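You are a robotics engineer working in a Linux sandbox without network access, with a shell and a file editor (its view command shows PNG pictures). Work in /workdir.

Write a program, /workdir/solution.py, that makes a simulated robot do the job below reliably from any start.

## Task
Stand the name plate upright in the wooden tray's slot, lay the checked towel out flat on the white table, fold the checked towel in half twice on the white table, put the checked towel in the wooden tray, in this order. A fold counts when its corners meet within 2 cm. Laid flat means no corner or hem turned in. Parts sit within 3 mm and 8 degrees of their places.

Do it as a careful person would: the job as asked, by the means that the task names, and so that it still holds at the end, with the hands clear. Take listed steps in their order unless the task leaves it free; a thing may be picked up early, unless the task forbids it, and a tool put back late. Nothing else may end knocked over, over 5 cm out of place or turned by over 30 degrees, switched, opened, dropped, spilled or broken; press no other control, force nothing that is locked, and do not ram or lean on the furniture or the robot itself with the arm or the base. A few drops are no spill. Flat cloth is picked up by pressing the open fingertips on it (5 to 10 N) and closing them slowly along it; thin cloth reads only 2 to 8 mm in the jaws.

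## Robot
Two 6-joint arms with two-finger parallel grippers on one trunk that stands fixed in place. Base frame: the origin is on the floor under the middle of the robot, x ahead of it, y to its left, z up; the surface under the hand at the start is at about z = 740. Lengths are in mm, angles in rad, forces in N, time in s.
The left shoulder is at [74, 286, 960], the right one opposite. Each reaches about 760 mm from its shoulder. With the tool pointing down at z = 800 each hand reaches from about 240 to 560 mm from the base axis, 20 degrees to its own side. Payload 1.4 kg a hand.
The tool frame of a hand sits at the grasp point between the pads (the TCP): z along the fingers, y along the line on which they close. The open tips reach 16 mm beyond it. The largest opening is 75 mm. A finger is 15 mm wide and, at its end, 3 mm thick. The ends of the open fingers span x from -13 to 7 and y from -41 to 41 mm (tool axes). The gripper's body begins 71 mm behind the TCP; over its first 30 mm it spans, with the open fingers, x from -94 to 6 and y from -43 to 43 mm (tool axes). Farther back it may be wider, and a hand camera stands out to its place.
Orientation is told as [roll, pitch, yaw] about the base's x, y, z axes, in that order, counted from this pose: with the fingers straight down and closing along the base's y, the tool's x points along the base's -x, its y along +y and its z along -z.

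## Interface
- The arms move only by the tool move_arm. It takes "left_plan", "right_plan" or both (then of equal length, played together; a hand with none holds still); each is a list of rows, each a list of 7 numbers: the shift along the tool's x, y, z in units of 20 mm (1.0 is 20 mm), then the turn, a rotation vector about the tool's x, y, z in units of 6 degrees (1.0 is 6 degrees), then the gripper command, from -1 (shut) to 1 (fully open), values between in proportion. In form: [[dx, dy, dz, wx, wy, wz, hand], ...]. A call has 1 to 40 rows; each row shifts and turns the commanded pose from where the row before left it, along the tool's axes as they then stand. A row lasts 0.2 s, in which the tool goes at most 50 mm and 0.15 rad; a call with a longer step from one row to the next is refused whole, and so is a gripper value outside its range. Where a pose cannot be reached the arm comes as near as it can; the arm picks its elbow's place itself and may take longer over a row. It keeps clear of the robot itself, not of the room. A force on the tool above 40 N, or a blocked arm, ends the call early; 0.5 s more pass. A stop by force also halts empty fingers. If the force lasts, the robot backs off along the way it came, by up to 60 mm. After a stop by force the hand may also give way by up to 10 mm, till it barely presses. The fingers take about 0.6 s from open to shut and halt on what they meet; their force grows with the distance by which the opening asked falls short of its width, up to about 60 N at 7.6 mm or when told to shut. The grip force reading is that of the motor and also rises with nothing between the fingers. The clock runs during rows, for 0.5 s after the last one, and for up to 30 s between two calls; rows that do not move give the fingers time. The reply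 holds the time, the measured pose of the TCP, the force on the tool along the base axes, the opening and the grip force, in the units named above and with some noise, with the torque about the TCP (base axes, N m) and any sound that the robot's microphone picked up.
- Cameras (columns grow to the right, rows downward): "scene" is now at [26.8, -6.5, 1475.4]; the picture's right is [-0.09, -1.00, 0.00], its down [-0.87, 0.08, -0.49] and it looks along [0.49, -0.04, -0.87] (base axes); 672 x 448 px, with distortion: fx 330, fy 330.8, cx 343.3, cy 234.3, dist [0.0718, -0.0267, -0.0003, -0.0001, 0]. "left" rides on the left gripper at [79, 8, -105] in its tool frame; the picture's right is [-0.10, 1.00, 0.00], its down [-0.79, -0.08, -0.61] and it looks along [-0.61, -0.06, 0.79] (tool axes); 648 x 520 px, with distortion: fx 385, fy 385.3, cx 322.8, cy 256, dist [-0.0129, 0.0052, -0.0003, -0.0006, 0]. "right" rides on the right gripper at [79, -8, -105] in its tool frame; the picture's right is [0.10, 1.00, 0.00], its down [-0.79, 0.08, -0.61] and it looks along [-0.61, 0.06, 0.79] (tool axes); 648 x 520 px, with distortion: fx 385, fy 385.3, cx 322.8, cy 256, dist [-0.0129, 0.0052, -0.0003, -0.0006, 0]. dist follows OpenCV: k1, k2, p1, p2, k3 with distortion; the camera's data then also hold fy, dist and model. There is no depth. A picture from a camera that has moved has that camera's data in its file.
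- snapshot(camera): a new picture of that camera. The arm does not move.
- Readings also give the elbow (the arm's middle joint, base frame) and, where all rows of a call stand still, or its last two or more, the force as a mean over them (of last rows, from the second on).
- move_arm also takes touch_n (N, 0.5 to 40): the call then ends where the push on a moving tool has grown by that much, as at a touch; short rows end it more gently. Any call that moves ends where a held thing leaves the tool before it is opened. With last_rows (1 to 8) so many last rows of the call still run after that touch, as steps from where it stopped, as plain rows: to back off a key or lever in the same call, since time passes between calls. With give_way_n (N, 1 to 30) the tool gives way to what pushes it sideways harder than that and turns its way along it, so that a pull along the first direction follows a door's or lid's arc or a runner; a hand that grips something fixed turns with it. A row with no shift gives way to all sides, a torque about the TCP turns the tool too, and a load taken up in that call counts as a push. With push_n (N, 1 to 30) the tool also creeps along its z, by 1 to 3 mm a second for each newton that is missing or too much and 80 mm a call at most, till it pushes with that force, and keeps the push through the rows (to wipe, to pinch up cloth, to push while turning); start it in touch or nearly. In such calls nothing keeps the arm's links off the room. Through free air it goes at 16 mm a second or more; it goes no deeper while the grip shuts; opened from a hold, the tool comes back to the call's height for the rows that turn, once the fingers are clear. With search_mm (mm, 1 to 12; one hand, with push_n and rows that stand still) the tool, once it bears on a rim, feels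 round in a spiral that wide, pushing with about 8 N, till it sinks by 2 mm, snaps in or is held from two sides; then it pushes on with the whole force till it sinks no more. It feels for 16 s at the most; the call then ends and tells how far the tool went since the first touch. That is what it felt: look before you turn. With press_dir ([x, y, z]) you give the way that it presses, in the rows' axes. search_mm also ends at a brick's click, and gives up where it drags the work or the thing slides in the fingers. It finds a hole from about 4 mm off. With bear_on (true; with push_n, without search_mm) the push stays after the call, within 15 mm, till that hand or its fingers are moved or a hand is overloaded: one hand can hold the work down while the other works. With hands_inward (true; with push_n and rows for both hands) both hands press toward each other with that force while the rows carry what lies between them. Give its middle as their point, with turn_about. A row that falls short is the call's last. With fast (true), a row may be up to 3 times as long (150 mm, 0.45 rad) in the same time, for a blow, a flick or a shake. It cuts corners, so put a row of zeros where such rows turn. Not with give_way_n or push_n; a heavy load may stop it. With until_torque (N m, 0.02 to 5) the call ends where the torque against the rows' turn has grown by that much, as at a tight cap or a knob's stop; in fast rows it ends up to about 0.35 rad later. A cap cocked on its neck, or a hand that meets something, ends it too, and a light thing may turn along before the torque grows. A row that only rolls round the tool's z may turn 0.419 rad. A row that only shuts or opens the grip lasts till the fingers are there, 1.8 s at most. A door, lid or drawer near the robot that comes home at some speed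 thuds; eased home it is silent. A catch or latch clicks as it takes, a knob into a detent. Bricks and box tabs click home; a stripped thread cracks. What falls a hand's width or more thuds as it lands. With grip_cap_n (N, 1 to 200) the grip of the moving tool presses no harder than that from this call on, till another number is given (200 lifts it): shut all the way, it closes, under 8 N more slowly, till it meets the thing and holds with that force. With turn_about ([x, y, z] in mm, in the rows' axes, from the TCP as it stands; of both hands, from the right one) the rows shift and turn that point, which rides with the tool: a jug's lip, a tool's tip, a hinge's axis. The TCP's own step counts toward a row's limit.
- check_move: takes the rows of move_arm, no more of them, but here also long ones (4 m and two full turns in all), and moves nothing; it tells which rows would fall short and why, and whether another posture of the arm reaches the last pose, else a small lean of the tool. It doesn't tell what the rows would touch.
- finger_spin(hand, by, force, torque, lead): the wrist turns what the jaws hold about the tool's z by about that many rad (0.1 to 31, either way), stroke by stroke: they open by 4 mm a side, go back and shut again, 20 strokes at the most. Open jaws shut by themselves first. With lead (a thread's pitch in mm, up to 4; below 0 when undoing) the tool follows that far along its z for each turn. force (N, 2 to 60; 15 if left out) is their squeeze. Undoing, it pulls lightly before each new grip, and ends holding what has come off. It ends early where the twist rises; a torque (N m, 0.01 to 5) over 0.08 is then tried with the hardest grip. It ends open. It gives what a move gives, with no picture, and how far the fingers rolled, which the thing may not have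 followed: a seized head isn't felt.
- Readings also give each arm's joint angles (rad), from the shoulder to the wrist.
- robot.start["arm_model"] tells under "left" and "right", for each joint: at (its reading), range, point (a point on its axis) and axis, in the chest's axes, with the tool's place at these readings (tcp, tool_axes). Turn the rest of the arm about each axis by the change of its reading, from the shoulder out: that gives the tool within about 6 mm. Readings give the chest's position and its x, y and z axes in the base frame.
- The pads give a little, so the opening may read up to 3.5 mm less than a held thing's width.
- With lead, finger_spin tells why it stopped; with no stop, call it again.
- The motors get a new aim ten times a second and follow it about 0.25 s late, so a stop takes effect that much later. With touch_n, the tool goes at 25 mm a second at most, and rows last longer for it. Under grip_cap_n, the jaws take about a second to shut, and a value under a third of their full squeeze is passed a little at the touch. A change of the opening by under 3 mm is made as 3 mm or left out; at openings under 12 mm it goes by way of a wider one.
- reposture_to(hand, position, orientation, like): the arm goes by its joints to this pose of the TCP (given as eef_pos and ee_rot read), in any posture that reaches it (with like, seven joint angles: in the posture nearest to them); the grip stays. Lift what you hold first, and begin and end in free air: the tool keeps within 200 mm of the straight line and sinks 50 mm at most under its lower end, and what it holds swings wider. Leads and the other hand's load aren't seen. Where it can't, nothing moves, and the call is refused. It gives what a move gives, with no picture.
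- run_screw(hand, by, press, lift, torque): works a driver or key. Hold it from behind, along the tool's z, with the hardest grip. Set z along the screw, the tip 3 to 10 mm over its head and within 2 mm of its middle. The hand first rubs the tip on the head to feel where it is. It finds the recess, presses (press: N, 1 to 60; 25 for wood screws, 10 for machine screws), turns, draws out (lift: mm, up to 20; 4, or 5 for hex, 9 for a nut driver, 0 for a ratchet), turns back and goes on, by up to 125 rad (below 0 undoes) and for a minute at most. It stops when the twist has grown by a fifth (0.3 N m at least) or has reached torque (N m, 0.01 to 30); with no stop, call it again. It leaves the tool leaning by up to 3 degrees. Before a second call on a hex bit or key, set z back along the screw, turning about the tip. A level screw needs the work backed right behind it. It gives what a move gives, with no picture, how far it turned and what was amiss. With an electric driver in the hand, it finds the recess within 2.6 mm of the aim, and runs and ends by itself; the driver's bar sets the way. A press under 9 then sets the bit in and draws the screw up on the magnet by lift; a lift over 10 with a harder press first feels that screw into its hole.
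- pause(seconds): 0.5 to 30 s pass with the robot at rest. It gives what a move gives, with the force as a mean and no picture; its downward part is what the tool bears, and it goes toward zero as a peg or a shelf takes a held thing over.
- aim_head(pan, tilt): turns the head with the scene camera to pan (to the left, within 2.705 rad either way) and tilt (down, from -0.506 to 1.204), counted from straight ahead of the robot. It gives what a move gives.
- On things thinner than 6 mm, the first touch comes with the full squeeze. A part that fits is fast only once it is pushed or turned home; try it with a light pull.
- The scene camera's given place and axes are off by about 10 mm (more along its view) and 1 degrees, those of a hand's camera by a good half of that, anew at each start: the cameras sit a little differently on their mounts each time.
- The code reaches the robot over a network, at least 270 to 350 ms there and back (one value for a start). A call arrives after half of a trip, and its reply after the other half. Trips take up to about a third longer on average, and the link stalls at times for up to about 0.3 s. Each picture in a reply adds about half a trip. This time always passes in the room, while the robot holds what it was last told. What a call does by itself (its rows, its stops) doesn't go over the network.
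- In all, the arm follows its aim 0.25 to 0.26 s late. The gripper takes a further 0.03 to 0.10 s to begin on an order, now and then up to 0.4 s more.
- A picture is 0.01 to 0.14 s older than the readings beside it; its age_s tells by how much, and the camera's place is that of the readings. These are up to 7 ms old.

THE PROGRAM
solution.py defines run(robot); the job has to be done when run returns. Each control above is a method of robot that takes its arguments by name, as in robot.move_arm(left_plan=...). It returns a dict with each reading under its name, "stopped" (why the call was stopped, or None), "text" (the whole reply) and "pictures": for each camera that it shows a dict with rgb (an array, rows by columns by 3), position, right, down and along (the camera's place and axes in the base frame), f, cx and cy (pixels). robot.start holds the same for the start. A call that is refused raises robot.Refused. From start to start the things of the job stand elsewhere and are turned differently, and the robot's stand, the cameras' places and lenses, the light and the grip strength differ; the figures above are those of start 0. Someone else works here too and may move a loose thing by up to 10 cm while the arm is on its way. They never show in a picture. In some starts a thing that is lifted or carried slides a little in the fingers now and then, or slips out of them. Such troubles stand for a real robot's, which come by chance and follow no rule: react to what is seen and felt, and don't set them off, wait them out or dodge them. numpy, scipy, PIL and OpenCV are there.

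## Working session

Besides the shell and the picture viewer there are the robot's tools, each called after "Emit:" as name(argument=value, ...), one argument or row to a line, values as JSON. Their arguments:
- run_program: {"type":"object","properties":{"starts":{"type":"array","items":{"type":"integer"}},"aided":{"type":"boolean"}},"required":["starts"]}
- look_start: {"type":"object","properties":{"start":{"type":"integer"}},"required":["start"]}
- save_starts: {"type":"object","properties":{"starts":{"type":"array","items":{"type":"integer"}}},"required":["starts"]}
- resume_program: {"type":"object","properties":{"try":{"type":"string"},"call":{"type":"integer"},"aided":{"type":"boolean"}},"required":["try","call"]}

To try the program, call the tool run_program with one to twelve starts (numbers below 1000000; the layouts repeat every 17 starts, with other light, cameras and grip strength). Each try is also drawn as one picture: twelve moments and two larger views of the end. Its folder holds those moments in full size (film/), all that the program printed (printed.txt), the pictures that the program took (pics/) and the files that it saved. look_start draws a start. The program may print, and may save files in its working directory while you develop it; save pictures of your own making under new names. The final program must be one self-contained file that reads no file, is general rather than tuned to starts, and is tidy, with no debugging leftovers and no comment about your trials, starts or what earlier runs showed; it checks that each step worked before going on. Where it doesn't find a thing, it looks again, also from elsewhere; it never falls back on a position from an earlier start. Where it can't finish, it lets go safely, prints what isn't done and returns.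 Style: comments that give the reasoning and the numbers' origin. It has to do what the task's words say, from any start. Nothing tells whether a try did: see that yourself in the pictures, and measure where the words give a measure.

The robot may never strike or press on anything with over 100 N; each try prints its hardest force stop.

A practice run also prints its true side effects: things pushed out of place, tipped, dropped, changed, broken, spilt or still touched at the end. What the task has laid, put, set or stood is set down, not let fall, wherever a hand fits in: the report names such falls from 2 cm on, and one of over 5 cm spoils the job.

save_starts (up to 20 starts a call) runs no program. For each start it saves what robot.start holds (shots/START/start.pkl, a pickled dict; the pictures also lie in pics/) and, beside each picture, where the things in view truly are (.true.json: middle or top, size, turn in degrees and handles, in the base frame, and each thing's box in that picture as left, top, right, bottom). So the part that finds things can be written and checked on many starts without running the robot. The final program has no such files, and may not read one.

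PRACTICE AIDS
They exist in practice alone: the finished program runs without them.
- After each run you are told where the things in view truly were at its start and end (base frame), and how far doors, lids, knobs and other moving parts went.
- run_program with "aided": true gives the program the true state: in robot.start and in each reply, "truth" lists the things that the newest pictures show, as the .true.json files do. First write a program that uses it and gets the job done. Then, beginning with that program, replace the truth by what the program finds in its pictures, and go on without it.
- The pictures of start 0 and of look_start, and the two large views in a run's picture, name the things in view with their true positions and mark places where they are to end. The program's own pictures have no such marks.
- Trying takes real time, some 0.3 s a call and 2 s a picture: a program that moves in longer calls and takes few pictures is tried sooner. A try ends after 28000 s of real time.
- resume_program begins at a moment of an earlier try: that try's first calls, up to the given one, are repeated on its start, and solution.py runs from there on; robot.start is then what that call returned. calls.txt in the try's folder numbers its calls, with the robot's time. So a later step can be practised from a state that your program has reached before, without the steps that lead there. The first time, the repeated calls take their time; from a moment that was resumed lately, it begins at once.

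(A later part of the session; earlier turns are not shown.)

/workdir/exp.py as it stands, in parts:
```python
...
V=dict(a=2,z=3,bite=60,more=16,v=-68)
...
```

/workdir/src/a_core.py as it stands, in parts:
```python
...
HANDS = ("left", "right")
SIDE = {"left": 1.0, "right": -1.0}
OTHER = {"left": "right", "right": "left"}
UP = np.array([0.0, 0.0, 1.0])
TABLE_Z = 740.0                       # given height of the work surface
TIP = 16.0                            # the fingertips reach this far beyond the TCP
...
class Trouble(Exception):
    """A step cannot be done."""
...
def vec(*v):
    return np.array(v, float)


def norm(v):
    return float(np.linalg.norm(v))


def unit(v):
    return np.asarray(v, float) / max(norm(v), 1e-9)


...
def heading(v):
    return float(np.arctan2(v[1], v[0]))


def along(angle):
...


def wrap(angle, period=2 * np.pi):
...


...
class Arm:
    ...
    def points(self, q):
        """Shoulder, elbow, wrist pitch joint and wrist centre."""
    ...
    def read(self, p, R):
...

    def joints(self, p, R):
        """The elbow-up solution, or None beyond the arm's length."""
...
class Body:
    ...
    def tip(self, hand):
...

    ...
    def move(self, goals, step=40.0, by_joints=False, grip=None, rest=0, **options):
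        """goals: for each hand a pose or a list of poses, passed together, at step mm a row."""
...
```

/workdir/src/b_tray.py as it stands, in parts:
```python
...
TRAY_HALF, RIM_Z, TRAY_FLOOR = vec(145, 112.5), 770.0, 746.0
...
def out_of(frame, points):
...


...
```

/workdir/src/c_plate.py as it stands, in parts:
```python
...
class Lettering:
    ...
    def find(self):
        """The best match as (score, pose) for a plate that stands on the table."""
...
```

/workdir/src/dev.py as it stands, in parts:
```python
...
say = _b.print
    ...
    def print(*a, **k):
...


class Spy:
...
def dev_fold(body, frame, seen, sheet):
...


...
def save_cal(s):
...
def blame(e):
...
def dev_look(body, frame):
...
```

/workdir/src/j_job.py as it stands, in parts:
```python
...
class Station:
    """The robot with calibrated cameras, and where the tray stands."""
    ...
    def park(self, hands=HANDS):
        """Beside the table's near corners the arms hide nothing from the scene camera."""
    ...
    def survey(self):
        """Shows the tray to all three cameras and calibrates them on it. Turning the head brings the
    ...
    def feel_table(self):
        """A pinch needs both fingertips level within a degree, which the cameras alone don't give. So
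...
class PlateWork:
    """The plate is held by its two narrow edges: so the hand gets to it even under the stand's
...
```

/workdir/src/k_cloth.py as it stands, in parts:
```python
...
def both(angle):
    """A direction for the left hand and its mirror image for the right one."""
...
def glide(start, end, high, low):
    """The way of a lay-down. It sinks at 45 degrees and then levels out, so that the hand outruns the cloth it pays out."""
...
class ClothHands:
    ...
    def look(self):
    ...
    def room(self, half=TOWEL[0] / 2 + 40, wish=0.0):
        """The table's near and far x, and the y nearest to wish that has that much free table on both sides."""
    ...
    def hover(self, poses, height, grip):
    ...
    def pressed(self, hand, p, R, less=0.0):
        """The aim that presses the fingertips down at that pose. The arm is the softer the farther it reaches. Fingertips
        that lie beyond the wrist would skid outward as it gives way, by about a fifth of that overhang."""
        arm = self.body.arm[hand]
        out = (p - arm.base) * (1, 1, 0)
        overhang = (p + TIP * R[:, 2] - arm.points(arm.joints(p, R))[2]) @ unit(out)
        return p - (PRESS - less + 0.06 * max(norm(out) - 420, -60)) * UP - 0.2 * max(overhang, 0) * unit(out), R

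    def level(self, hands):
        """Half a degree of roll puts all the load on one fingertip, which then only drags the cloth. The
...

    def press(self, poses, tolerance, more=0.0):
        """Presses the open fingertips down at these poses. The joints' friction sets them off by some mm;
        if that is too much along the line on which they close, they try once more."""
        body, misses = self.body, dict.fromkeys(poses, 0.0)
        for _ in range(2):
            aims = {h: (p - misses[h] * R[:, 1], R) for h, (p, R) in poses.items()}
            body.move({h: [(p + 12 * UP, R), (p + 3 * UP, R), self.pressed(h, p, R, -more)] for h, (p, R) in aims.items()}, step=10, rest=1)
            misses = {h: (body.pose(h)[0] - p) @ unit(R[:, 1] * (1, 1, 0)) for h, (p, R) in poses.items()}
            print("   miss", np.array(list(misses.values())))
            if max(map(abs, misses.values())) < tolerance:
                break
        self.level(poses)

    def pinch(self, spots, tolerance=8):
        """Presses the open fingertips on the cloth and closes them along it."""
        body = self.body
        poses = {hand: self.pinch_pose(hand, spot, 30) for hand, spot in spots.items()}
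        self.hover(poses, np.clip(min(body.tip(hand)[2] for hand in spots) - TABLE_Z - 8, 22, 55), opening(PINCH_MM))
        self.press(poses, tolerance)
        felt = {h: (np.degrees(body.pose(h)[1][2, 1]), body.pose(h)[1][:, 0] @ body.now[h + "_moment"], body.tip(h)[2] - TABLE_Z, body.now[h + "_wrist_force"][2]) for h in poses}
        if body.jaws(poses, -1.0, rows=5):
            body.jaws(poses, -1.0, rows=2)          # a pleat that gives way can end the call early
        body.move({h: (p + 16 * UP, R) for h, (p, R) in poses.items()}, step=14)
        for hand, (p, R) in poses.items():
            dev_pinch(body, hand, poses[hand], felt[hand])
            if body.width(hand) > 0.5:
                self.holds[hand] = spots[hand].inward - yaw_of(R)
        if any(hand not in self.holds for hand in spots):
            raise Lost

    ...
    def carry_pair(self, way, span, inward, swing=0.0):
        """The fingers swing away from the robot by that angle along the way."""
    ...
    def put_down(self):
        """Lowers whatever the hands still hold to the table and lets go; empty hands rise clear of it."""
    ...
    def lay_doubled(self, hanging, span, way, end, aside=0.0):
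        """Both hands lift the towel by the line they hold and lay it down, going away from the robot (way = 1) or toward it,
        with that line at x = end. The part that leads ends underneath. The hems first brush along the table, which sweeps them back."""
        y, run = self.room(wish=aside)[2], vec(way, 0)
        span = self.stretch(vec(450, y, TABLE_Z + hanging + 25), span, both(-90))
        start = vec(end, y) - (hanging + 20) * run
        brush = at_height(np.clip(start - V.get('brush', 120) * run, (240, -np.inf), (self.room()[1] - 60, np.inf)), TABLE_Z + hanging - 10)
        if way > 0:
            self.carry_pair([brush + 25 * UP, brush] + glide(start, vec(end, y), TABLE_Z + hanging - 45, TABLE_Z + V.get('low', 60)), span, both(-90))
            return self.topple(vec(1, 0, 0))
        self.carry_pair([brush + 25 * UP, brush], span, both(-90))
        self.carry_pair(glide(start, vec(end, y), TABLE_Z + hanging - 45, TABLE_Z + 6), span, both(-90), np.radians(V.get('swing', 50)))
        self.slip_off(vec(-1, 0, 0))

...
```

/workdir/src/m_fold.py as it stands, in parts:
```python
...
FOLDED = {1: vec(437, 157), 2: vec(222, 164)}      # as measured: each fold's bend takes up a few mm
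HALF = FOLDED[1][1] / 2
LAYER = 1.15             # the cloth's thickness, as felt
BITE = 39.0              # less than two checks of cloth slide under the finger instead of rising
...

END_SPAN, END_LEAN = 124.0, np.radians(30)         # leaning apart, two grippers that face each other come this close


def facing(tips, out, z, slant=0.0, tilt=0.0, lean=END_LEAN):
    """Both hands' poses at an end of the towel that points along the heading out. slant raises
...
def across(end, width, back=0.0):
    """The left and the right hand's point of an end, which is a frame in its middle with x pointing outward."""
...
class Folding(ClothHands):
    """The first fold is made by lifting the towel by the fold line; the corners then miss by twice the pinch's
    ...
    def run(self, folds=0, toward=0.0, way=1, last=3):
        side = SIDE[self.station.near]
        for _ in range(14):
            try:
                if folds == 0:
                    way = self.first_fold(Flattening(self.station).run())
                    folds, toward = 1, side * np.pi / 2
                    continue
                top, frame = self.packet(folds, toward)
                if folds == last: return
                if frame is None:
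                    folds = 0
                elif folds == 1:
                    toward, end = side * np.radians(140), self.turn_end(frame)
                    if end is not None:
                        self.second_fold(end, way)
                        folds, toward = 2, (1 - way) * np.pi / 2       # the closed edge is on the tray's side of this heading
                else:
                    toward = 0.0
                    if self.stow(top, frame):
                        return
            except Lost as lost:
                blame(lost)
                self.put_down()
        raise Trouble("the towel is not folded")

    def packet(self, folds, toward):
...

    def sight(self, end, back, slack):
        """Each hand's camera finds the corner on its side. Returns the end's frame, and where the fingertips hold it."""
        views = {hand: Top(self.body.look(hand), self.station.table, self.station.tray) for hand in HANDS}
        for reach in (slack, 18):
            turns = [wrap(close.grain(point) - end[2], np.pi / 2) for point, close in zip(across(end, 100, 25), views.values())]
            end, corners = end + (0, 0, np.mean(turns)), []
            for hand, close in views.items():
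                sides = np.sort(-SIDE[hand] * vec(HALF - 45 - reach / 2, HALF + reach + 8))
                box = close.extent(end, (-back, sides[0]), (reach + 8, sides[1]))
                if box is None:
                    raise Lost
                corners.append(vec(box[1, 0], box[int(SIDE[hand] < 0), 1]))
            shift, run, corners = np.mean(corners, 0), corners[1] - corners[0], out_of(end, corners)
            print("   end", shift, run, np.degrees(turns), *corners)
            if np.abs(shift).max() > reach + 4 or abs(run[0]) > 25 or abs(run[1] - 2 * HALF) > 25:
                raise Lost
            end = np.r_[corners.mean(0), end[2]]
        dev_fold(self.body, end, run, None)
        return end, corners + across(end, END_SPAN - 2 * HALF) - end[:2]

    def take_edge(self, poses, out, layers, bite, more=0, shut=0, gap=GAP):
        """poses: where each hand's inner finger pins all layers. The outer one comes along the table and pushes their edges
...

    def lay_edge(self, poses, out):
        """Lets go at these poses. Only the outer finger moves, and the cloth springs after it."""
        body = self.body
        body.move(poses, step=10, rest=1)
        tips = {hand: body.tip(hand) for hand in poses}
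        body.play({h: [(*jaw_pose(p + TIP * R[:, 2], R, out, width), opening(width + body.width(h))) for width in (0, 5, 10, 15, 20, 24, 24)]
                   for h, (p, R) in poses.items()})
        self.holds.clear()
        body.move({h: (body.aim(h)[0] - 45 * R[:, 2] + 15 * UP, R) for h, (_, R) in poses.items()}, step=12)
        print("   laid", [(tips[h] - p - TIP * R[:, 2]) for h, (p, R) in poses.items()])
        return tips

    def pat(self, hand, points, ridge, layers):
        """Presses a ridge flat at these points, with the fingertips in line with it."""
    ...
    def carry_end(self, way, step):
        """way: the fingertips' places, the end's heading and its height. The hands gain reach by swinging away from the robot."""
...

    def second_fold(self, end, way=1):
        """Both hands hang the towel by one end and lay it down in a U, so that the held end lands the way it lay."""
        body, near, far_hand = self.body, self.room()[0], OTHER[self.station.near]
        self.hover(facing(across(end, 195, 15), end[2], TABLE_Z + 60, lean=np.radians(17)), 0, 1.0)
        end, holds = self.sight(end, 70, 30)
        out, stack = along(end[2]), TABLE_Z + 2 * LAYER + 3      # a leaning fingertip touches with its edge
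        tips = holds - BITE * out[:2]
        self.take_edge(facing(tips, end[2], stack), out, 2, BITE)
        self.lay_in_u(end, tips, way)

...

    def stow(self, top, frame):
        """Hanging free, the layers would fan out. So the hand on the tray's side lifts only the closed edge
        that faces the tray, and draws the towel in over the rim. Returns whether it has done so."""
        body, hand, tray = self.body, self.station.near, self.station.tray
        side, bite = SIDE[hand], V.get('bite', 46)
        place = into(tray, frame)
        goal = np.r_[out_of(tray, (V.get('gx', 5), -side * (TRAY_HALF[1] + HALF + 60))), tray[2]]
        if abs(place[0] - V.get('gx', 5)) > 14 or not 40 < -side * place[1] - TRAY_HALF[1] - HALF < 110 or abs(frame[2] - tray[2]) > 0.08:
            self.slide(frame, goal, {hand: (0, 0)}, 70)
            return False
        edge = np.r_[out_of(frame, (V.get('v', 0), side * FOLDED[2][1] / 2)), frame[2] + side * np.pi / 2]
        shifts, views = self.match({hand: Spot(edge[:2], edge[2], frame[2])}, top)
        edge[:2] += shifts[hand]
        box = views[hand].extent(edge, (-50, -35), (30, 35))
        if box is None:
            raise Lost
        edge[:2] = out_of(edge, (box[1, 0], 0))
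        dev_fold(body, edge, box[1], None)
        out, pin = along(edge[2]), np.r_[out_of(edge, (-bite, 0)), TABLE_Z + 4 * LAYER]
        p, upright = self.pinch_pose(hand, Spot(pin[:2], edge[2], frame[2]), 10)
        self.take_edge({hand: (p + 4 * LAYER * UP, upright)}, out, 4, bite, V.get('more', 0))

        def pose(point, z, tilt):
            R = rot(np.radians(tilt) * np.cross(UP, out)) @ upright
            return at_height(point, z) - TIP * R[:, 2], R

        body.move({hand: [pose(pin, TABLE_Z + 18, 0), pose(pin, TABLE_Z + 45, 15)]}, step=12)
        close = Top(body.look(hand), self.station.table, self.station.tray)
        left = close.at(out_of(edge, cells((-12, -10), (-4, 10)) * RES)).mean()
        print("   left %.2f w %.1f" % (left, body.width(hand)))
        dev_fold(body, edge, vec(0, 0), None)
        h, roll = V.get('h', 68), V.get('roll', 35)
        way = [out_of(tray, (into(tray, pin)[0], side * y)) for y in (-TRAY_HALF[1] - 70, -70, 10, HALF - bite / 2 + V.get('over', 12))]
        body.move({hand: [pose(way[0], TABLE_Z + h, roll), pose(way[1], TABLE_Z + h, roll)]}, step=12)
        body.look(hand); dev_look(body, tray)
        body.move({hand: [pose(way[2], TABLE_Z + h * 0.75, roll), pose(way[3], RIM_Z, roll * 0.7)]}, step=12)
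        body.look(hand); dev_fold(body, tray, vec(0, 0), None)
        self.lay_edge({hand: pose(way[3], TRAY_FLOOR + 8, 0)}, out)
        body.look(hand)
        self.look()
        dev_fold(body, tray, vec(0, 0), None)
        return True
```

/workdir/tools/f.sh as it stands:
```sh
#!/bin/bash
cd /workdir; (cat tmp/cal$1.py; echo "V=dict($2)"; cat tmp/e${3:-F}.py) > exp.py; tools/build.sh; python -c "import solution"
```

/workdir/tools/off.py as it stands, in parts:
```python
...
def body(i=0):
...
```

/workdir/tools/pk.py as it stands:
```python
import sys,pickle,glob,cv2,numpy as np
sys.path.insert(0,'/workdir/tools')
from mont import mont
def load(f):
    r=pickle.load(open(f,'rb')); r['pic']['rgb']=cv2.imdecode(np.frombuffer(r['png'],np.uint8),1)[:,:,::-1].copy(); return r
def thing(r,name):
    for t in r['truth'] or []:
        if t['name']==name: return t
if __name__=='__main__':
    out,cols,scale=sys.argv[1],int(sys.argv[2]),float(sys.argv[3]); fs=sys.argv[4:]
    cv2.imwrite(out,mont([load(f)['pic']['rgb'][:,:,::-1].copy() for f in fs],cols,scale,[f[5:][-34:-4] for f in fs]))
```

```bash
cd /workdir; ls runs | tail -5; ls runs/125*/; cat runs/125*/log.txt | grep -v offset | tail -30
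```

```text
122_start5
123_start5
124_start5
125_start5
126_start5
cal.pkl
calls.txt
film
film.png
log.txt
pics
printed.txt
s002_scene.pkl
s004_right.pkl
s006_right.pkl
s014_right.pkl
s016_right.pkl
s018_right.pkl
s020_right.pkl
s022_right.pkl
s025_right.pkl
s027_right.pkl
s028_scene.pkl
s030_right.pkl
s034_right.pkl
s036_scene.pkl
solution.py
#2 t453 FOLD [ 479. -165.] -1.0 [220. 160.] 20 true -107,74,2 -109,81,2 -108,82,0 -115,68,2 z [12, 0, 18, 11] 19 gaps [7, 15, 10, 2, 8, 14]
#6 t459 FOLD [ 480. -241.] -91.0 [-2. 35.] None true -150,-109,2 -157,-111,2 -158,-110,0 -144,-117,2 z [12, 0, 18, 11] 19 gaps [7, 15, 10, 2, 8, 14]
   miss [-0.1]
   level r 0.35
   level r 0.39
   level r 0.20
   level r -0.28
#14 t470 FOLD [ 480. -181.] -91.0 [ 56.  11.   4. -32.  -3.] None true -86,-108,2 -94,-109,3 -95,-108,0 -81,-115,2 z [12, 0, 18, 11] 19 gaps [8, 15, 8, 3, 9, 14]
#16 t471 FOLD [ 480. -181.] -91.0 [ 45.  11.   4. -27.  -3.] None true -84,-108,2 -92,-110,3 -93,-108,0 -79,-116,2 z [12, 0, 19, 12] 27 gaps [8, 16, 9, 3, 9, 14]
#18 t473 FOLD [ 480. -181.] -91.0 [ 34.  11.   5. -20.  -3.] None true -85,-109,2 -92,-110,3 -94,-109,0 -79,-116,1 z [12, 0, 19, 16] 32 gaps [7, 16, 9, 3, 9, 14]
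#20 t475 FOLD [ 480. -181.] -91.0 [ 25.  12.   5. -15.  -2.] None true -85,-109,2 -92,-110,3 -93,-109,0 -79,-116,1 z [11, 0, 23, 23] 33 gaps [7, 15, 9, 3, 8, 14]
#22 t476 FOLD [ 480. -181.] -91.0 [ 16.  12.   5. -11.  -2.] None true -84,-109,2 -92,-110,3 -93,-109,0 -79,-116,2 z [11, 0, 26, 27] 38 gaps [8, 15, 8, 3, 9, 14]
#23 edge [('r', 10.1, array([ 6.4, -7.3, -1.8]))]
   left 0.05 w 9.8
#25 t481 FOLD [ 480. -241.] -91.0 [0. 0.] None true -154,-116,2 -161,-118,3 -163,-117,0 -148,-123,2 z [9, 0, 31, 46] 78 gaps [7, 16, 9, 3, 9, 13]
#28 t486 FOLD [ 470. -422.] -0.0 [0. 0.] None true -100,167,1 -99,171,1 -98,182,0 -105,164,2 z [0, 22, 57, 19] 98 gaps [4, 19, 5, 11, 15, 9]
#30 t489 FOLD [ 470. -422.] -0.0 [0. 0.] None true -104,133,29 -104,136,30 -99,141,2 -107,131,27 z [2, 12, 41, 48] 87 gaps [3, 28, 4, 28, 28, 6]
   laid [array([ 2. , -1.7,  0.1])]
#36 t499 FOLD [ 470. -422.] -0.0 [0. 0.] None true -111,38,7 -110,41,8 -107,61,6 -114,36,6 z [23, 6, 17, 13] 43 gaps [3, 25, 3, 20, 23, 6]
```

```bash
cd /workdir && grep -v "offset\|level" runs/124*/log.txt | cut -c1-230 | head -70; ls runs/124*/ | tr '\n' ' '; sed -n 1,40p tools/big.py; sed -n 1,30p tools/crop.py
```

```text
#2 t282 open 1.0(0,0,2,2) [88] 0.07 0.07 0.20 0.20 faults 0 slack 3
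   nick 1 0.76 0.82
   nick 3 0.71 1.03
   flanks [-1.7  3.1]
   flanks [-3.8  2.3]
   miss [ 2.3 -5.9]
   miss [ 1.4 -0.6]
#23 l 418,187 y-90 w2.0 c3 d142 r-0.3 M0.02 z1 F6
#23 r 419,-186 y90 w2.0 c0 d138 r0.8 M-0.04 z1 F5
   flanks [0.3 3. ]
   flanks [-1.4  0.5]
   errors {'left': np.float64(1.6162729347317002), 'right': np.float64(-0.4709296570857411)}
   way 1
  span 389 lag 4
   topple [(array([481. , 250.6, 802.3]), np.float64(0.0)), (array([ 483.7, -133. ,  803.2]), np.float64(0.0))]
#35 t338 FOLD [457.  53.] -92.0 [434. 165.] 44 true 223,-77,0 221,-81,1 -216,-85,3 -211,-83,0 z [0, 3, 1, 6] 10 gaps [4, 6, 435, 438, 440, 433]
#41 t358 FOLD [522. 155.] -142.0 [434. 160.] 44 true 223,-78,0 221,-82,1 -207,-86,3 -202,-85,0 z [3, 1, 6, 0] 10 gaps [4, 5, 425, 429, 430, 424]
   end [ 1.7 -4.2] [ -4.5 155. ] [ 1.4 -1.9] [296.8  82.4] [395.3 -37.4]
   end [0.1 0.1] [ -4.4 155.1] [ 1.6 -1.3] [296.7  82.2] [395.3 -37.5]
#44 t364 FOLD [346.  22.] -142.0 [ -4. 155.] None true 3,-74,0 1,-77,1 -427,-83,3 -422,-82,0 z [3, 1, 6, 0] 10 gaps [4, 5, 425, 429, 430, 424]
   miss [-2.5 -2.7]
   miss [ 0.6 -0.4]
#51 edge [('l', 3.1, array([-4.3,  4. , -0.4])), ('r', 10.9, array([2.3, 0.2, 0.5]))]
   w [3.1, 10.9]
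   w [3.1, 10.1]
   w [3.1, 10.1]
#55 t389 FOLD [0. 0.] 0.0 [0. 0.] None true 241,64,420 240,71,424 227,96,19 194,75,16 z [19, 16, 425, 26] 437 gaps [8, 39, 406, 405, 402, 410]
   w [2.7, 10.1]
#57 t397 FOLD [0. 0.] 0.0 [0. 0.] None true 651,65,164 649,71,167 354,97,0 347,82,4 z [0, 0, 170, 153] 185 gaps [7, 17, 343, 339, 340, 343]
   w [2.7, 10.1]
   end [ 12.9 -11.8] [ 13.9 152.5] [-0.3  4.2] [341.   87.8] [332.4 -65.1]
   end [-1.5 -0.8] [ 16.  152.7] [-3.3  1.9] [344.4  88.6] [331.9 -64.4]
#60 t402 FOLD [338.  12.] -179.0 [ 16. 153.] None true -117,-52,97 -117,-59,101 -17,-83,0 -10,-69,4 z [0, 0, 1, 12] 115 gaps [8, 16, 142, 143, 142, 144]
   w [2.7, 10.1]
   laid [array([ 2.8, -1.4,  6. ]), array([ 4.4, -1.8,  2.9])]
#66 t412 FOLD [338.  12.] -179.0 [0. 0.] None true -25,-71,2 -21,-79,6 -15,-83,0 -7,-69,2 z [0, 0, 11, 13] 20 gaps [9, 16, 18, 9, 15, 17]
#70 t428 FOLD [338.  12.] -179.0 [0. 0.] None true -14,-75,2 -14,-82,2 -15,-83,0 -7,-70,1 z [0, 17, 11, 12] 18 gaps [7, 15, 8, 2, 8, 13]
#72 t433 FOLD [454.   7.] -5.0 [220. 159.] 20 true -109,71,2 -109,78,2 -108,79,0 -115,65,1 z [0, 17, 11, 12] 18 gaps [7, 15, 8, 2, 8, 13]
#78 t451 FOLD [ 479. -165.] -1.0 [220. 160.] 20 true -107,74,2 -109,81,2 -108,82,0 -115,68,2 z [12, 0, 18, 11] 19 gaps [7, 15, 10, 2, 8, 14]
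#82 t457 FOLD [ 480. -241.] -91.0 [ 0. 35.] None true -150,-109,2 -157,-111,2 -158,-110,0 -144,-117,2 z [12, 0, 18, 11] 19 gaps [7, 15, 10, 2, 8, 14]
   miss [-4.7]
   miss [-1.2]
#88 STOPPED stopped in row 11 (right hand): the held thing left the tool; the commanded pose is now the measured [array([ 0., -1.,  0.]), array([ 5., -0.,  1.])]
#89 edge [('r', 6.2, array([ 6.4, -7.7, -0.2]))]
   left 0.04 w 6.2
#91 t473 FOLD [ 480. -241.] -91.0 [0. 0.] None true -167,-104,2 -175,-105,3 -176,-104,0 -162,-112,1 z [0, 21, 18, 8] 43 gaps [8, 16, 9, 3, 9, 14]
#94 t477 FOLD [ 470. -422.] -0.0 [0. 0.] None true -94,349,2 -94,357,3 -94,358,0 -102,344,1 z [0, 20, 7, 8] 36 gaps [8, 16, 9, 3, 9, 15]
#96 t480 FOLD [ 470. -422.] -0.0 [0. 0.] None true -94,349,2 -94,357,3 -94,358,0 -102,344,1 z [0, 20, 7, 8] 36 gaps [8, 16, 9, 3, 9, 15]
   laid [array([-1.9, -0.6, -5. ])]
#102 t491 FOLD [ 470. -422.] -0.0 [0. 0.] None true -94,349,2 -94,357,3 -94,358,0 -102,344,1 z [0, 20, 7, 8] 36 gaps [8, 16, 9, 3, 9, 15]
cal.pkl calls.txt film film.png log.txt pics printed.txt s002_scene.pkl s004_right.pkl s006_right.pkl s008_left.pkl s010_left.pkl s012_left.pkl s013_right.pkl s015_left.pkl s016_right.pkl s024_left.pkl s025_right.pkl s032_left.pkl s033_right.pkl s035_scene.pkl s041_scene.pkl s043_left.pkl s044_right.pkl s055_scene.pkl s057_scene.pkl s059_left.pkl s060_right.pkl s065_left.pkl s066_right.pkl s070_left.pkl s072_scene.pkl s078_scene.pkl s080_right.pkl s082_right.pkl s091_right.pkl s093_right.pkl s094_scene.pkl s096_right.pkl s100_right.pkl s102_scene.pkl solution.py """big.py out res cols run:start:call ... : top views centred on the towel"""
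import sys; sys.path.insert(0,'/workdir/tools')
from off import *
out,res,cols=sys.argv[1],float(sys.argv[2]),int(sys.argv[3]); ims=[]; cache={}
for a in sys.argv[4:]:
    run,i,k=a.split(':'); i=int(i); k=int(k)
    if (run,i) not in cache: cache[run,i]=tried(run,i)
    b,vs,t=cache[run,i]; k=k if k>=0 else [n for n,v in vs.items() if v.camera=='scene'][k]; v=vs[k]; tw=thing(v.rec,'checked towel'); tc=np.array(tw['own_corners'])
    c=at_height((tc.min(0)+tc.max(0))/2,741.5); im=plane(v,c,vec(0,-1,0),vec(-1,0,0),260,200,res)
    im=np.clip(im*(215/np.percentile(im.max(2),90)),0,255).astype(np.uint8)
    for q in tc:
        z=q[2]; q=v.on_level(v.project(q),741.5)-c; q=(int((260-q[1])/res),int((200-q[0])/res))
        cv2.circle(im,q,2,(255,0,0),-1); cv2.putText(im,'%d'%(z-741),(q[0]+4,q[1]+12),0,0.4,(255,0,0),1)
    cv2.putText(im,'%s:%d #%d %s'%(run,i,k,tw['lies_open']),(3,13),0,0.45,(0,0,0),1,cv2.LINE_AA); ims.append(im)
cv2.imwrite(out,mont(ims,cols))
"""crop.py out cols scale files: the region round the fingertips of hand pictures"""
import sys; sys.path.insert(0,'/workdir/tools')
from pk import *
out,cols,scale=sys.argv[1],int(sys.argv[2]),float(sys.argv[3]); fs=[f for f in sys.argv[4:] if 'scene' not in f]
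cv2.imwrite(out,mont([load(f)['pic']['rgb'][40:340,170:490,::-1].copy() for f in fs],cols,scale,[f[5:8]+f[-15:-4] for f in fs]))
```

```bash
cd /workdir && cp -r src old/src_126 && python - <<'E'
import re
p='src/k_cloth.py'; s=open(p).read()
s=s.replace('''        if way > 0:
            self.carry_pair([brush + 25 * UP, brush] + glide(''','''        if way > 0:
            if V.get('pre'):
                self.carry_pair(glide(vec(end + 90, y), vec(end - 70, y), TABLE_Z + hanging + 10, TABLE_Z + V['pre']), span, both(-90), np.radians(V.get('preswing', 0)))
                self.carry_pair([vec(end - 110, y, TABLE_Z + 110), brush + 35 * UP], span, both(-90))
            self.carry_pair([brush + 25 * UP, brush] + glide(''')
open(p,'w').write(s)
p='src/m_fold.py'; s=open(p).read()
s=s.replace("side, bite = SIDE[hand], V.get('bite', 46)","side, bite = SIDE[hand], V.get('bite', 60)")
s=s.replace("out, 4, bite, V.get('more', 0))","out, 4, bite, V.get('more', 16))")
s=s.replace("def lay_edge(self, poses, out):","def lay_edge(self, poses, out, spread=24):")
s=s.replace("for width in (0, 5, 10, 15, 20, 24, 24)]","for width in np.r_[0:spread:5, spread, spread]]")
s=s.replace("HALF - bite / 2 + V.get('over', 12))]","HALF - bite / 2 + V.get('over', -8))]")
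s=s.replace('''        self.lay_edge({hand: pose(way[3], TRAY_FLOOR + 8, 0)}, out)
        body.look(hand)
''','''        self.lay_edge({hand: pose(way[3], TRAY_FLOOR + 8, 0)}, out, V.get('spread', 44))
        body.look(hand); dev_fold(body, tray, vec(0, 0), None)
        self.pat(hand, [way[3] + V.get('patat', 14) * out[:2] + x * along(tray[2])[:2] for x in (0, -55, 55)], tray[2], 4 + (TRAY_FLOOR - TABLE_Z) / LAYER)
        body.look(hand)
''')
open(p,'w').write(s)
E
tools/f.sh 57_5 "pre=12,z=3"
```

```text
(no output)
```

Emit:
resume_program(
  try="057_start5",
  call=123,
  aided=true,
)

```text
start 5: the program ran to its end; ended at 467 s after 87 calls; force stops 0; side effects: linen towel is still touched; picture: runs/127_start5/film.png
truly, at the start (base frame, mm): name plate middle [238.0, -357.0, 768.0], turned -58.0 degrees; checked towel middle [447.0, 238.0, 759.0], its own corners [[408.0, 245.0, 741.0], [339.0, 164.0, 770.0], [445.0, 144.0, 741.0], [608.0, 287.0, 741.0]], 30% lying open; white table top [480.0, -55.0, 740.0], turned -90.0 degrees; linen tray top [470.0, -420.0, 746.0], turned -90.0 degrees; wooden tray middle [461.0, -420.0, 755.0], turned -90.0 degrees
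truly, at the end (base frame, mm): checked towel middle [399.0, 178.0, 788.0], its own corners [[406.0, 38.0, 741.0], [364.0, 237.0, 768.0], [367.0, 288.0, 743.0], [382.0, 130.0, 741.0]], 18% lying open; white table top [480.0, -55.0, 740.0], turned -90.0 degrees; linen tray top [470.0, -420.0, 746.0], turned -90.0 degrees
 [-1.7  3.1]
   flanks [-3.7  2.5]
   miss [ 2.1 -5.6]
   miss [ 1.6 -1. ]
#23 l 418,187 y-90 w2.0 c3 d143 r-0.2 M0.04 z1 F7
#23 r 420,-186 y90 w2.3 c0 d138 r0.8 M-0.02 z1 F5
   flanks [0.4 3.1]
   flanks [-1.3  0.7]
   errors {'left': np.float64(1.7505510466740537), 'right': np.float64(-0.344413548433743)}
   way 1
  span 389 lag 5
   topple [(array([481.1, 249.8, 803.6]), np.float64(0.0)), (array([ 484.5, -133.3,  803.9]), np.float64(0.0))]
#37 t350 FOLD [458.  76.] -90.0 [433. 166.] 44 true 222,-75,0 220,-85,0 -217,-87,2 -213,-81,0 z [8, 2, 0, 14] 14 gaps [10, 7, 436, 438, 440, 434]
#43 t368 FOLD [522. 157.] -140.0 [436. 161.] 44 true 225,-77,0 222,-86,0 -208,-88,2 -202,-84,0 z [2, 0, 14, 4] 14 gaps [9, 7, 428, 431, 434, 425]
   end [  1.8 -11.4] [ -7.2 144.7] [ 1.7 -1.9] [296.1  78.3] [393.8 -28.7]
   end [ 1.3 -0.1] [ -5.2 144.9] [ 1.1 -1. ] [295.7  78.2] [392.1 -30.2]
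#46 t374 FOLD [344.  24.] -140.0 [ -5. 145.] None true 4,-65,0 1,-75,0 -430,-77,2 -424,-73,0 z [2, 0, 14, 4] 14 gaps [9, 7, 428, 431, 434, 425]
   miss [-2.4 -3.7]
   miss [-0.8 -0.7]
#53 edge [('l', 2.0, array([-6.1,  4.3, -1.3])), ('r', 5.1, array([ 2.7, -2. ,  0.9]))]
   w [2.0, 4.7]
   w [2.0, 4.3]
   w [2.0, 4.3]
#57 t400 FOLD [0. 0.] 0.0 [0. 0.] None true 205,-78,348 242,64,421 231,55,15 220,-25,0 z [406, 310, 17, 20] 438 gaps [163, 82, 352, 406, 359, 430]
   w [1.6, 4.3]
#59 t408 FOLD [0. 0.] 0.0 [0. 0.] None true 606,-62,90 651,66,168 352,73,0 323,-40,0 z [154, 0, 0, 164] 186 gaps [156, 116, 297, 343, 301, 383]
   w [1.6, 4.3]
   end [11.6 11.4] [ 31.3 163.1] [-2.4  8.9] [350.1  70.3] [328.1 -94.3]
Lost second_fold:2132 lay_in_u:2161 sight:2009 
#63 STOPPED stopped in row 4 (left hand): the arm was blocked (arm near the other arm); the commanded pose is no [array([ 0., -1.,  0.]), array([1., 0., 1.])]
#64 STOPPED stopped in row 5 (left hand): the arm was blocked (hand on the other arm); the commanded pose is now [array([ 1.,  1., -0.]), array([ 2., -1., -0.])]
#68 t424 FOLD [448. -34.] -180.0 [248. 206.] 20 true 64,16,10 54,-42,12 96,-106,0 125,6,0 z [15, 0, 0, 2] 30 gaps [59, 116, 62, 77, 127, 87]
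#69 t424 open 0.32(10,12,0,0) [20, 4, 3] 0.15 1.41 1.73 1.73 faults 169 slack 4
  corner
   miss [0.1]
#81 l 533,41 y-88 w3.5 c1 d128 r-0.5 M0.03 z5 F8
#83 t458 open 0.18(0,27,2,0) [7, 7, 2] 1.40 1.41 1.73 0.37 faults 242 slack 33
   miss [-31.2]
TypeError run:1940 run:1653 open_up:1775 take_end:1754 pinch:1487 press:1475 pressed:1444 points:92 'NoneType' object is not subscriptable
```

```bash
cd /workdir && python - <<'E'
p='src/k_cloth.py'; s=open(p).read()
s=s.replace('''            if V.get('pre'):
                self.carry_pair(glide(vec(end + 90, y), vec(end - 70, y), TABLE_Z + hanging + 10, TABLE_Z + V['pre']), span, both(-90), np.radians(V.get('preswing', 0)))
                self.carry_pair([vec(end - 110, y, TABLE_Z + 110), brush + 35 * UP], span, both(-90))
''','')
old=s[s.index('    def press(self, poses, tolerance'):s.index('    def pinch(self, spots')]
new='''    def press(self, poses, tolerance, more=0.0):
        """Presses the open fingertips down at these poses. The joints' friction sets them off by some mm; if that is
        too much, they try once more. Across the line on which they close, half as much again is allowed."""
        body, misses = self.body, dict.fromkeys(poses, np.zeros(3))
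        for _ in range(2):
            aims = {h: (p - misses[h], R) for h, (p, R) in poses.items()}
            body.move({h: [(p + 12 * UP, R), (p + 3 * UP, R), self.pressed(h, p, R, -more)] for h, (p, R) in aims.items()}, step=10, rest=1)
            misses = {h: np.clip(body.tip(h) - p - TIP * R[:, 2], -10, 10) * (1, 1, 0) for h, (p, R) in poses.items()}
            print("   miss", *misses.values())
            if all(max(abs(miss @ poses[h][1][:, 1]), norm(miss) / 1.5) < tolerance for h, miss in misses.items()):
                break
        self.level(poses)

'''
s=s.replace(old,new)
s=s.replace('''        overhang = (p + TIP * R[:, 2] - arm.points(arm.joints(p, R))[2]) @ unit(out)
''','''        joints = arm.joints(p, R)
        if joints is None:
            raise OutOfReach
        overhang = (p + TIP * R[:, 2] - arm.points(joints)[2]) @ unit(out)
''')
open(p,'w').write(s)

p='src/m_fold.py'; s=open(p).read()
s=s.replace('''END_SPAN, END_LEAN = 124.0, np.radians(30)         # leaning apart, two grippers that face each other come this close
''','''END_SPAN, END_LEAN = 114.0, np.radians(30)         # leaning apart, two grippers that face each other come to 95 mm
HEM_INSET = 24.0         # the hand at the open side holds this far from the hems, of which one may lie 10 mm back
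''')
s=s.replace('''    def sight(self, end, back, slack):
        """Each hand's camera finds the corner on its side. Returns the end's frame, and where the fingertips hold it."""''','''    def sight(self, end, back, slack, hem_hand):
        """Each hand's camera finds the corner on its side. Returns the end's frame, and where the fingertips hold it."""''')
s=s.replace('''        return end, corners + across(end, END_SPAN - 2 * HALF) - end[:2]
''','''        side = SIDE[hem_hand]
        first = -side * (run[1] / 2 - HEM_INSET)
        return end, out_of(end, [(-SIDE[h] * run[0] / 2, first + side * END_SPAN * (h != hem_hand)) for h in HANDS])
''')
old=s[s.index('    def second_fold(self'):s.index('    def stow(self')]
new='''    def second_fold(self, end, hem_hand):
        """Both hands hang the towel by one end and lay it down in a U, so that the held end lands the way it lay."""
        self.hover(facing(across(end, 195, 15), end[2], TABLE_Z + 60, lean=np.radians(17)), 0, 1.0)
        end, holds = self.sight(end, 70, 30, hem_hand)
        out, stack = along(end[2]), TABLE_Z + 2 * LAYER + 3      # a leaning fingertip touches with its edge
        tips = holds - BITE * out[:2]
        try:
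            self.take_edge(facing(tips, end[2], stack), out, 2, BITE)
            self.lay_in_u(end, tips, hem_hand)
        except Lost:
            if self.holds:
                self.drop_end()
            raise

    def drop_end(self):
        """Lays the held end down anyhow. So close together, the hands must keep leaning apart."""
        body = self.body
        left, right = (body.tip(hand) for hand in HANDS)
        out, middle = heading(left - right) + np.pi / 2, (left + right) / 2
        place = vec(max(self.room()[0] + 110, 380), 0, out) if middle[2] > TABLE_Z + 60 else np.r_[middle[:2], out]
        self.lay_edge(facing(across(place, END_SPAN), out, TABLE_Z + 14), along(out))

    def lay_in_u(self, end, tips, hem_hand):
        body, near, far_hand = self.body, self.room()[0], OTHER[self.station.near]
        out, stack = along(end[2]), TABLE_Z + 2 * LAYER + 3
        self.carry_end([(tips, end[2], stack + 20), (tips - 20 * out[:2], end[2], stack + 70)], 12)
        for h in HANDS: body.look(h)
        square, hanging = end[2] + wrap(np.pi - end[2]), FOLDED[1][0] - BITE
        start, top, high, slant = max(240, near + 5), TABLE_Z + hanging + 25, TABLE_Z + 170, np.radians(V.get('slant', 0))

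        def at(x, z, slant=0.0, y=0.0):
            return across(vec(x, y, square), END_SPAN), square, z, slant

        def arc(goal, out, angles):
            return [(goal + (at(far, 0)[0] - goal) * (1 - np.sin(a)), out, stack + 12 + (high - stack - 12) * np.cos(a) ** 1.3)
                    for a in np.radians(angles)]

        y0 = -SIDE[hem_hand] * V.get('veer', 0)
        self.carry_end([at(430, 950), at(400, top, slant)], 20)
        self.carry_end([at(start, top, slant, y0)], 20)
        dev_look(body, vec(0, 0, 0))
        # The hands outrun what they pay out, so the lower half is dragged straight by about 50 mm.
        far = V.get('far', 655)
        end, brush = vec(far - 305, 0, square), V.get('brush', 120)
        way = [at(start + s * brush, top - 12 - V.get('dip', 40) * s, slant, y0) for s in (0, 0.33, 0.67, 1)]
        way += [at(start + brush + s * (far - start - brush), top - 57 - (top - 57 - high) * s ** V.get('e', 1.2), slant * (1 - s), y0 * (1 - s)) for s in np.linspace(0, 1, 7)[1:]]
        for part in (way[:2], way[2:3], way[3:4], way[4:6], way[6:8], way[8:]) if V.get('trace') else [way]:
            self.carry_end(part, 15)
            dev_look(body, vec(0, 0, 0))
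        if V.get('stop'): return
        self.carry_end(arc(across(end, END_SPAN, BITE), square, (13, 26, 39, 50)), 15)
        end, holds = self.sight(end, 60, 40, hem_hand)
        out = along(end[2])
        goal = holds + out_of(vec(0, 0, end[2]), (-V.get('short', 32), SIDE[hem_hand] * V.get('bias', 3)))
        self.carry_end(arc(goal, end[2], (62, 74, 90)), 15)
        self.lay_edge(facing(goal, end[2], stack + 7, tilt=np.radians(35)), out)
        for h in HANDS: body.look(h)
        dev_fold(body, end, vec(0, 0), None)
        self.station.park([self.station.near])
        self.pat(far_hand, across(np.r_[goal.mean(0), end[2]], 90, -V.get('ridge', 6)), end[2] + np.pi / 2, 4)
        body.look(far_hand)
        dev_fold(body, end, vec(0, 0), None)

'''
s=s.replace(old,new)
s=s.replace("self.second_fold(end, way)","self.second_fold(end, OTHER[self.station.near] if way > 0 else self.station.near)")
s=s.replace('''                blame(lost)
                self.put_down()
        raise Trouble("the towel is not folded")''','''                blame(lost)
                self.put_down()
                if V.get('once') and folds: return
        raise Trouble("the towel is not folded")''')
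s=s.replace('''                if frame is None:
                    folds = 0
''','''                if frame is None:
                    folds = 0
                    if V.get('once'): return
''')
open(p,'w').write(s)
E
git status 2>/dev/null | head -1; grep -n "bias" old/src_126/m_fold.py; tools/f.sh 57_5 "z=3,once=1"
```

```text
266:        goal = holds + out_of(vec(0, 0, end[2]), (-V.get('short', 32), SIDE[self.station.near] * closed * V.get('bias', 3)))
```

```bash
cd /workdir && sed -i "s/(-V.get('short', 32), SIDE\[hem_hand\] \* V.get('bias', 3))/(-V.get('short', 32), -SIDE[hem_hand] * V.get('bias', 3))/" src/m_fold.py && cat > exp_all.py <<'E'
def run(robot):
    r=Spy(robot,False); s=Station(r); s.survey(); f=Folding(s)
    try:
        PlateWork(s).run(); print('#%d t%.0f PLATE'%(r.n,s.body.now['time'])); s.feel_table(); save_cal(s)
        f.run(); say('done',s.body.now['time'])
    except Exception as e:
        blame(e); say('not done', repr(e))
        try: f.put_down()
        except Exception as e: blame(e)
    say(''.join(l[l.find('FOLD')-12:][:14].strip()+' '+l[l.find('gaps'):] for l in [l for l in open('log.txt') if 'FOLD' in l][-1:]))
LIMIT=560
V=dict(once=1)
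E
tools/f.sh 57_5 "z=3,once=1"
```

```text
(no output)
```

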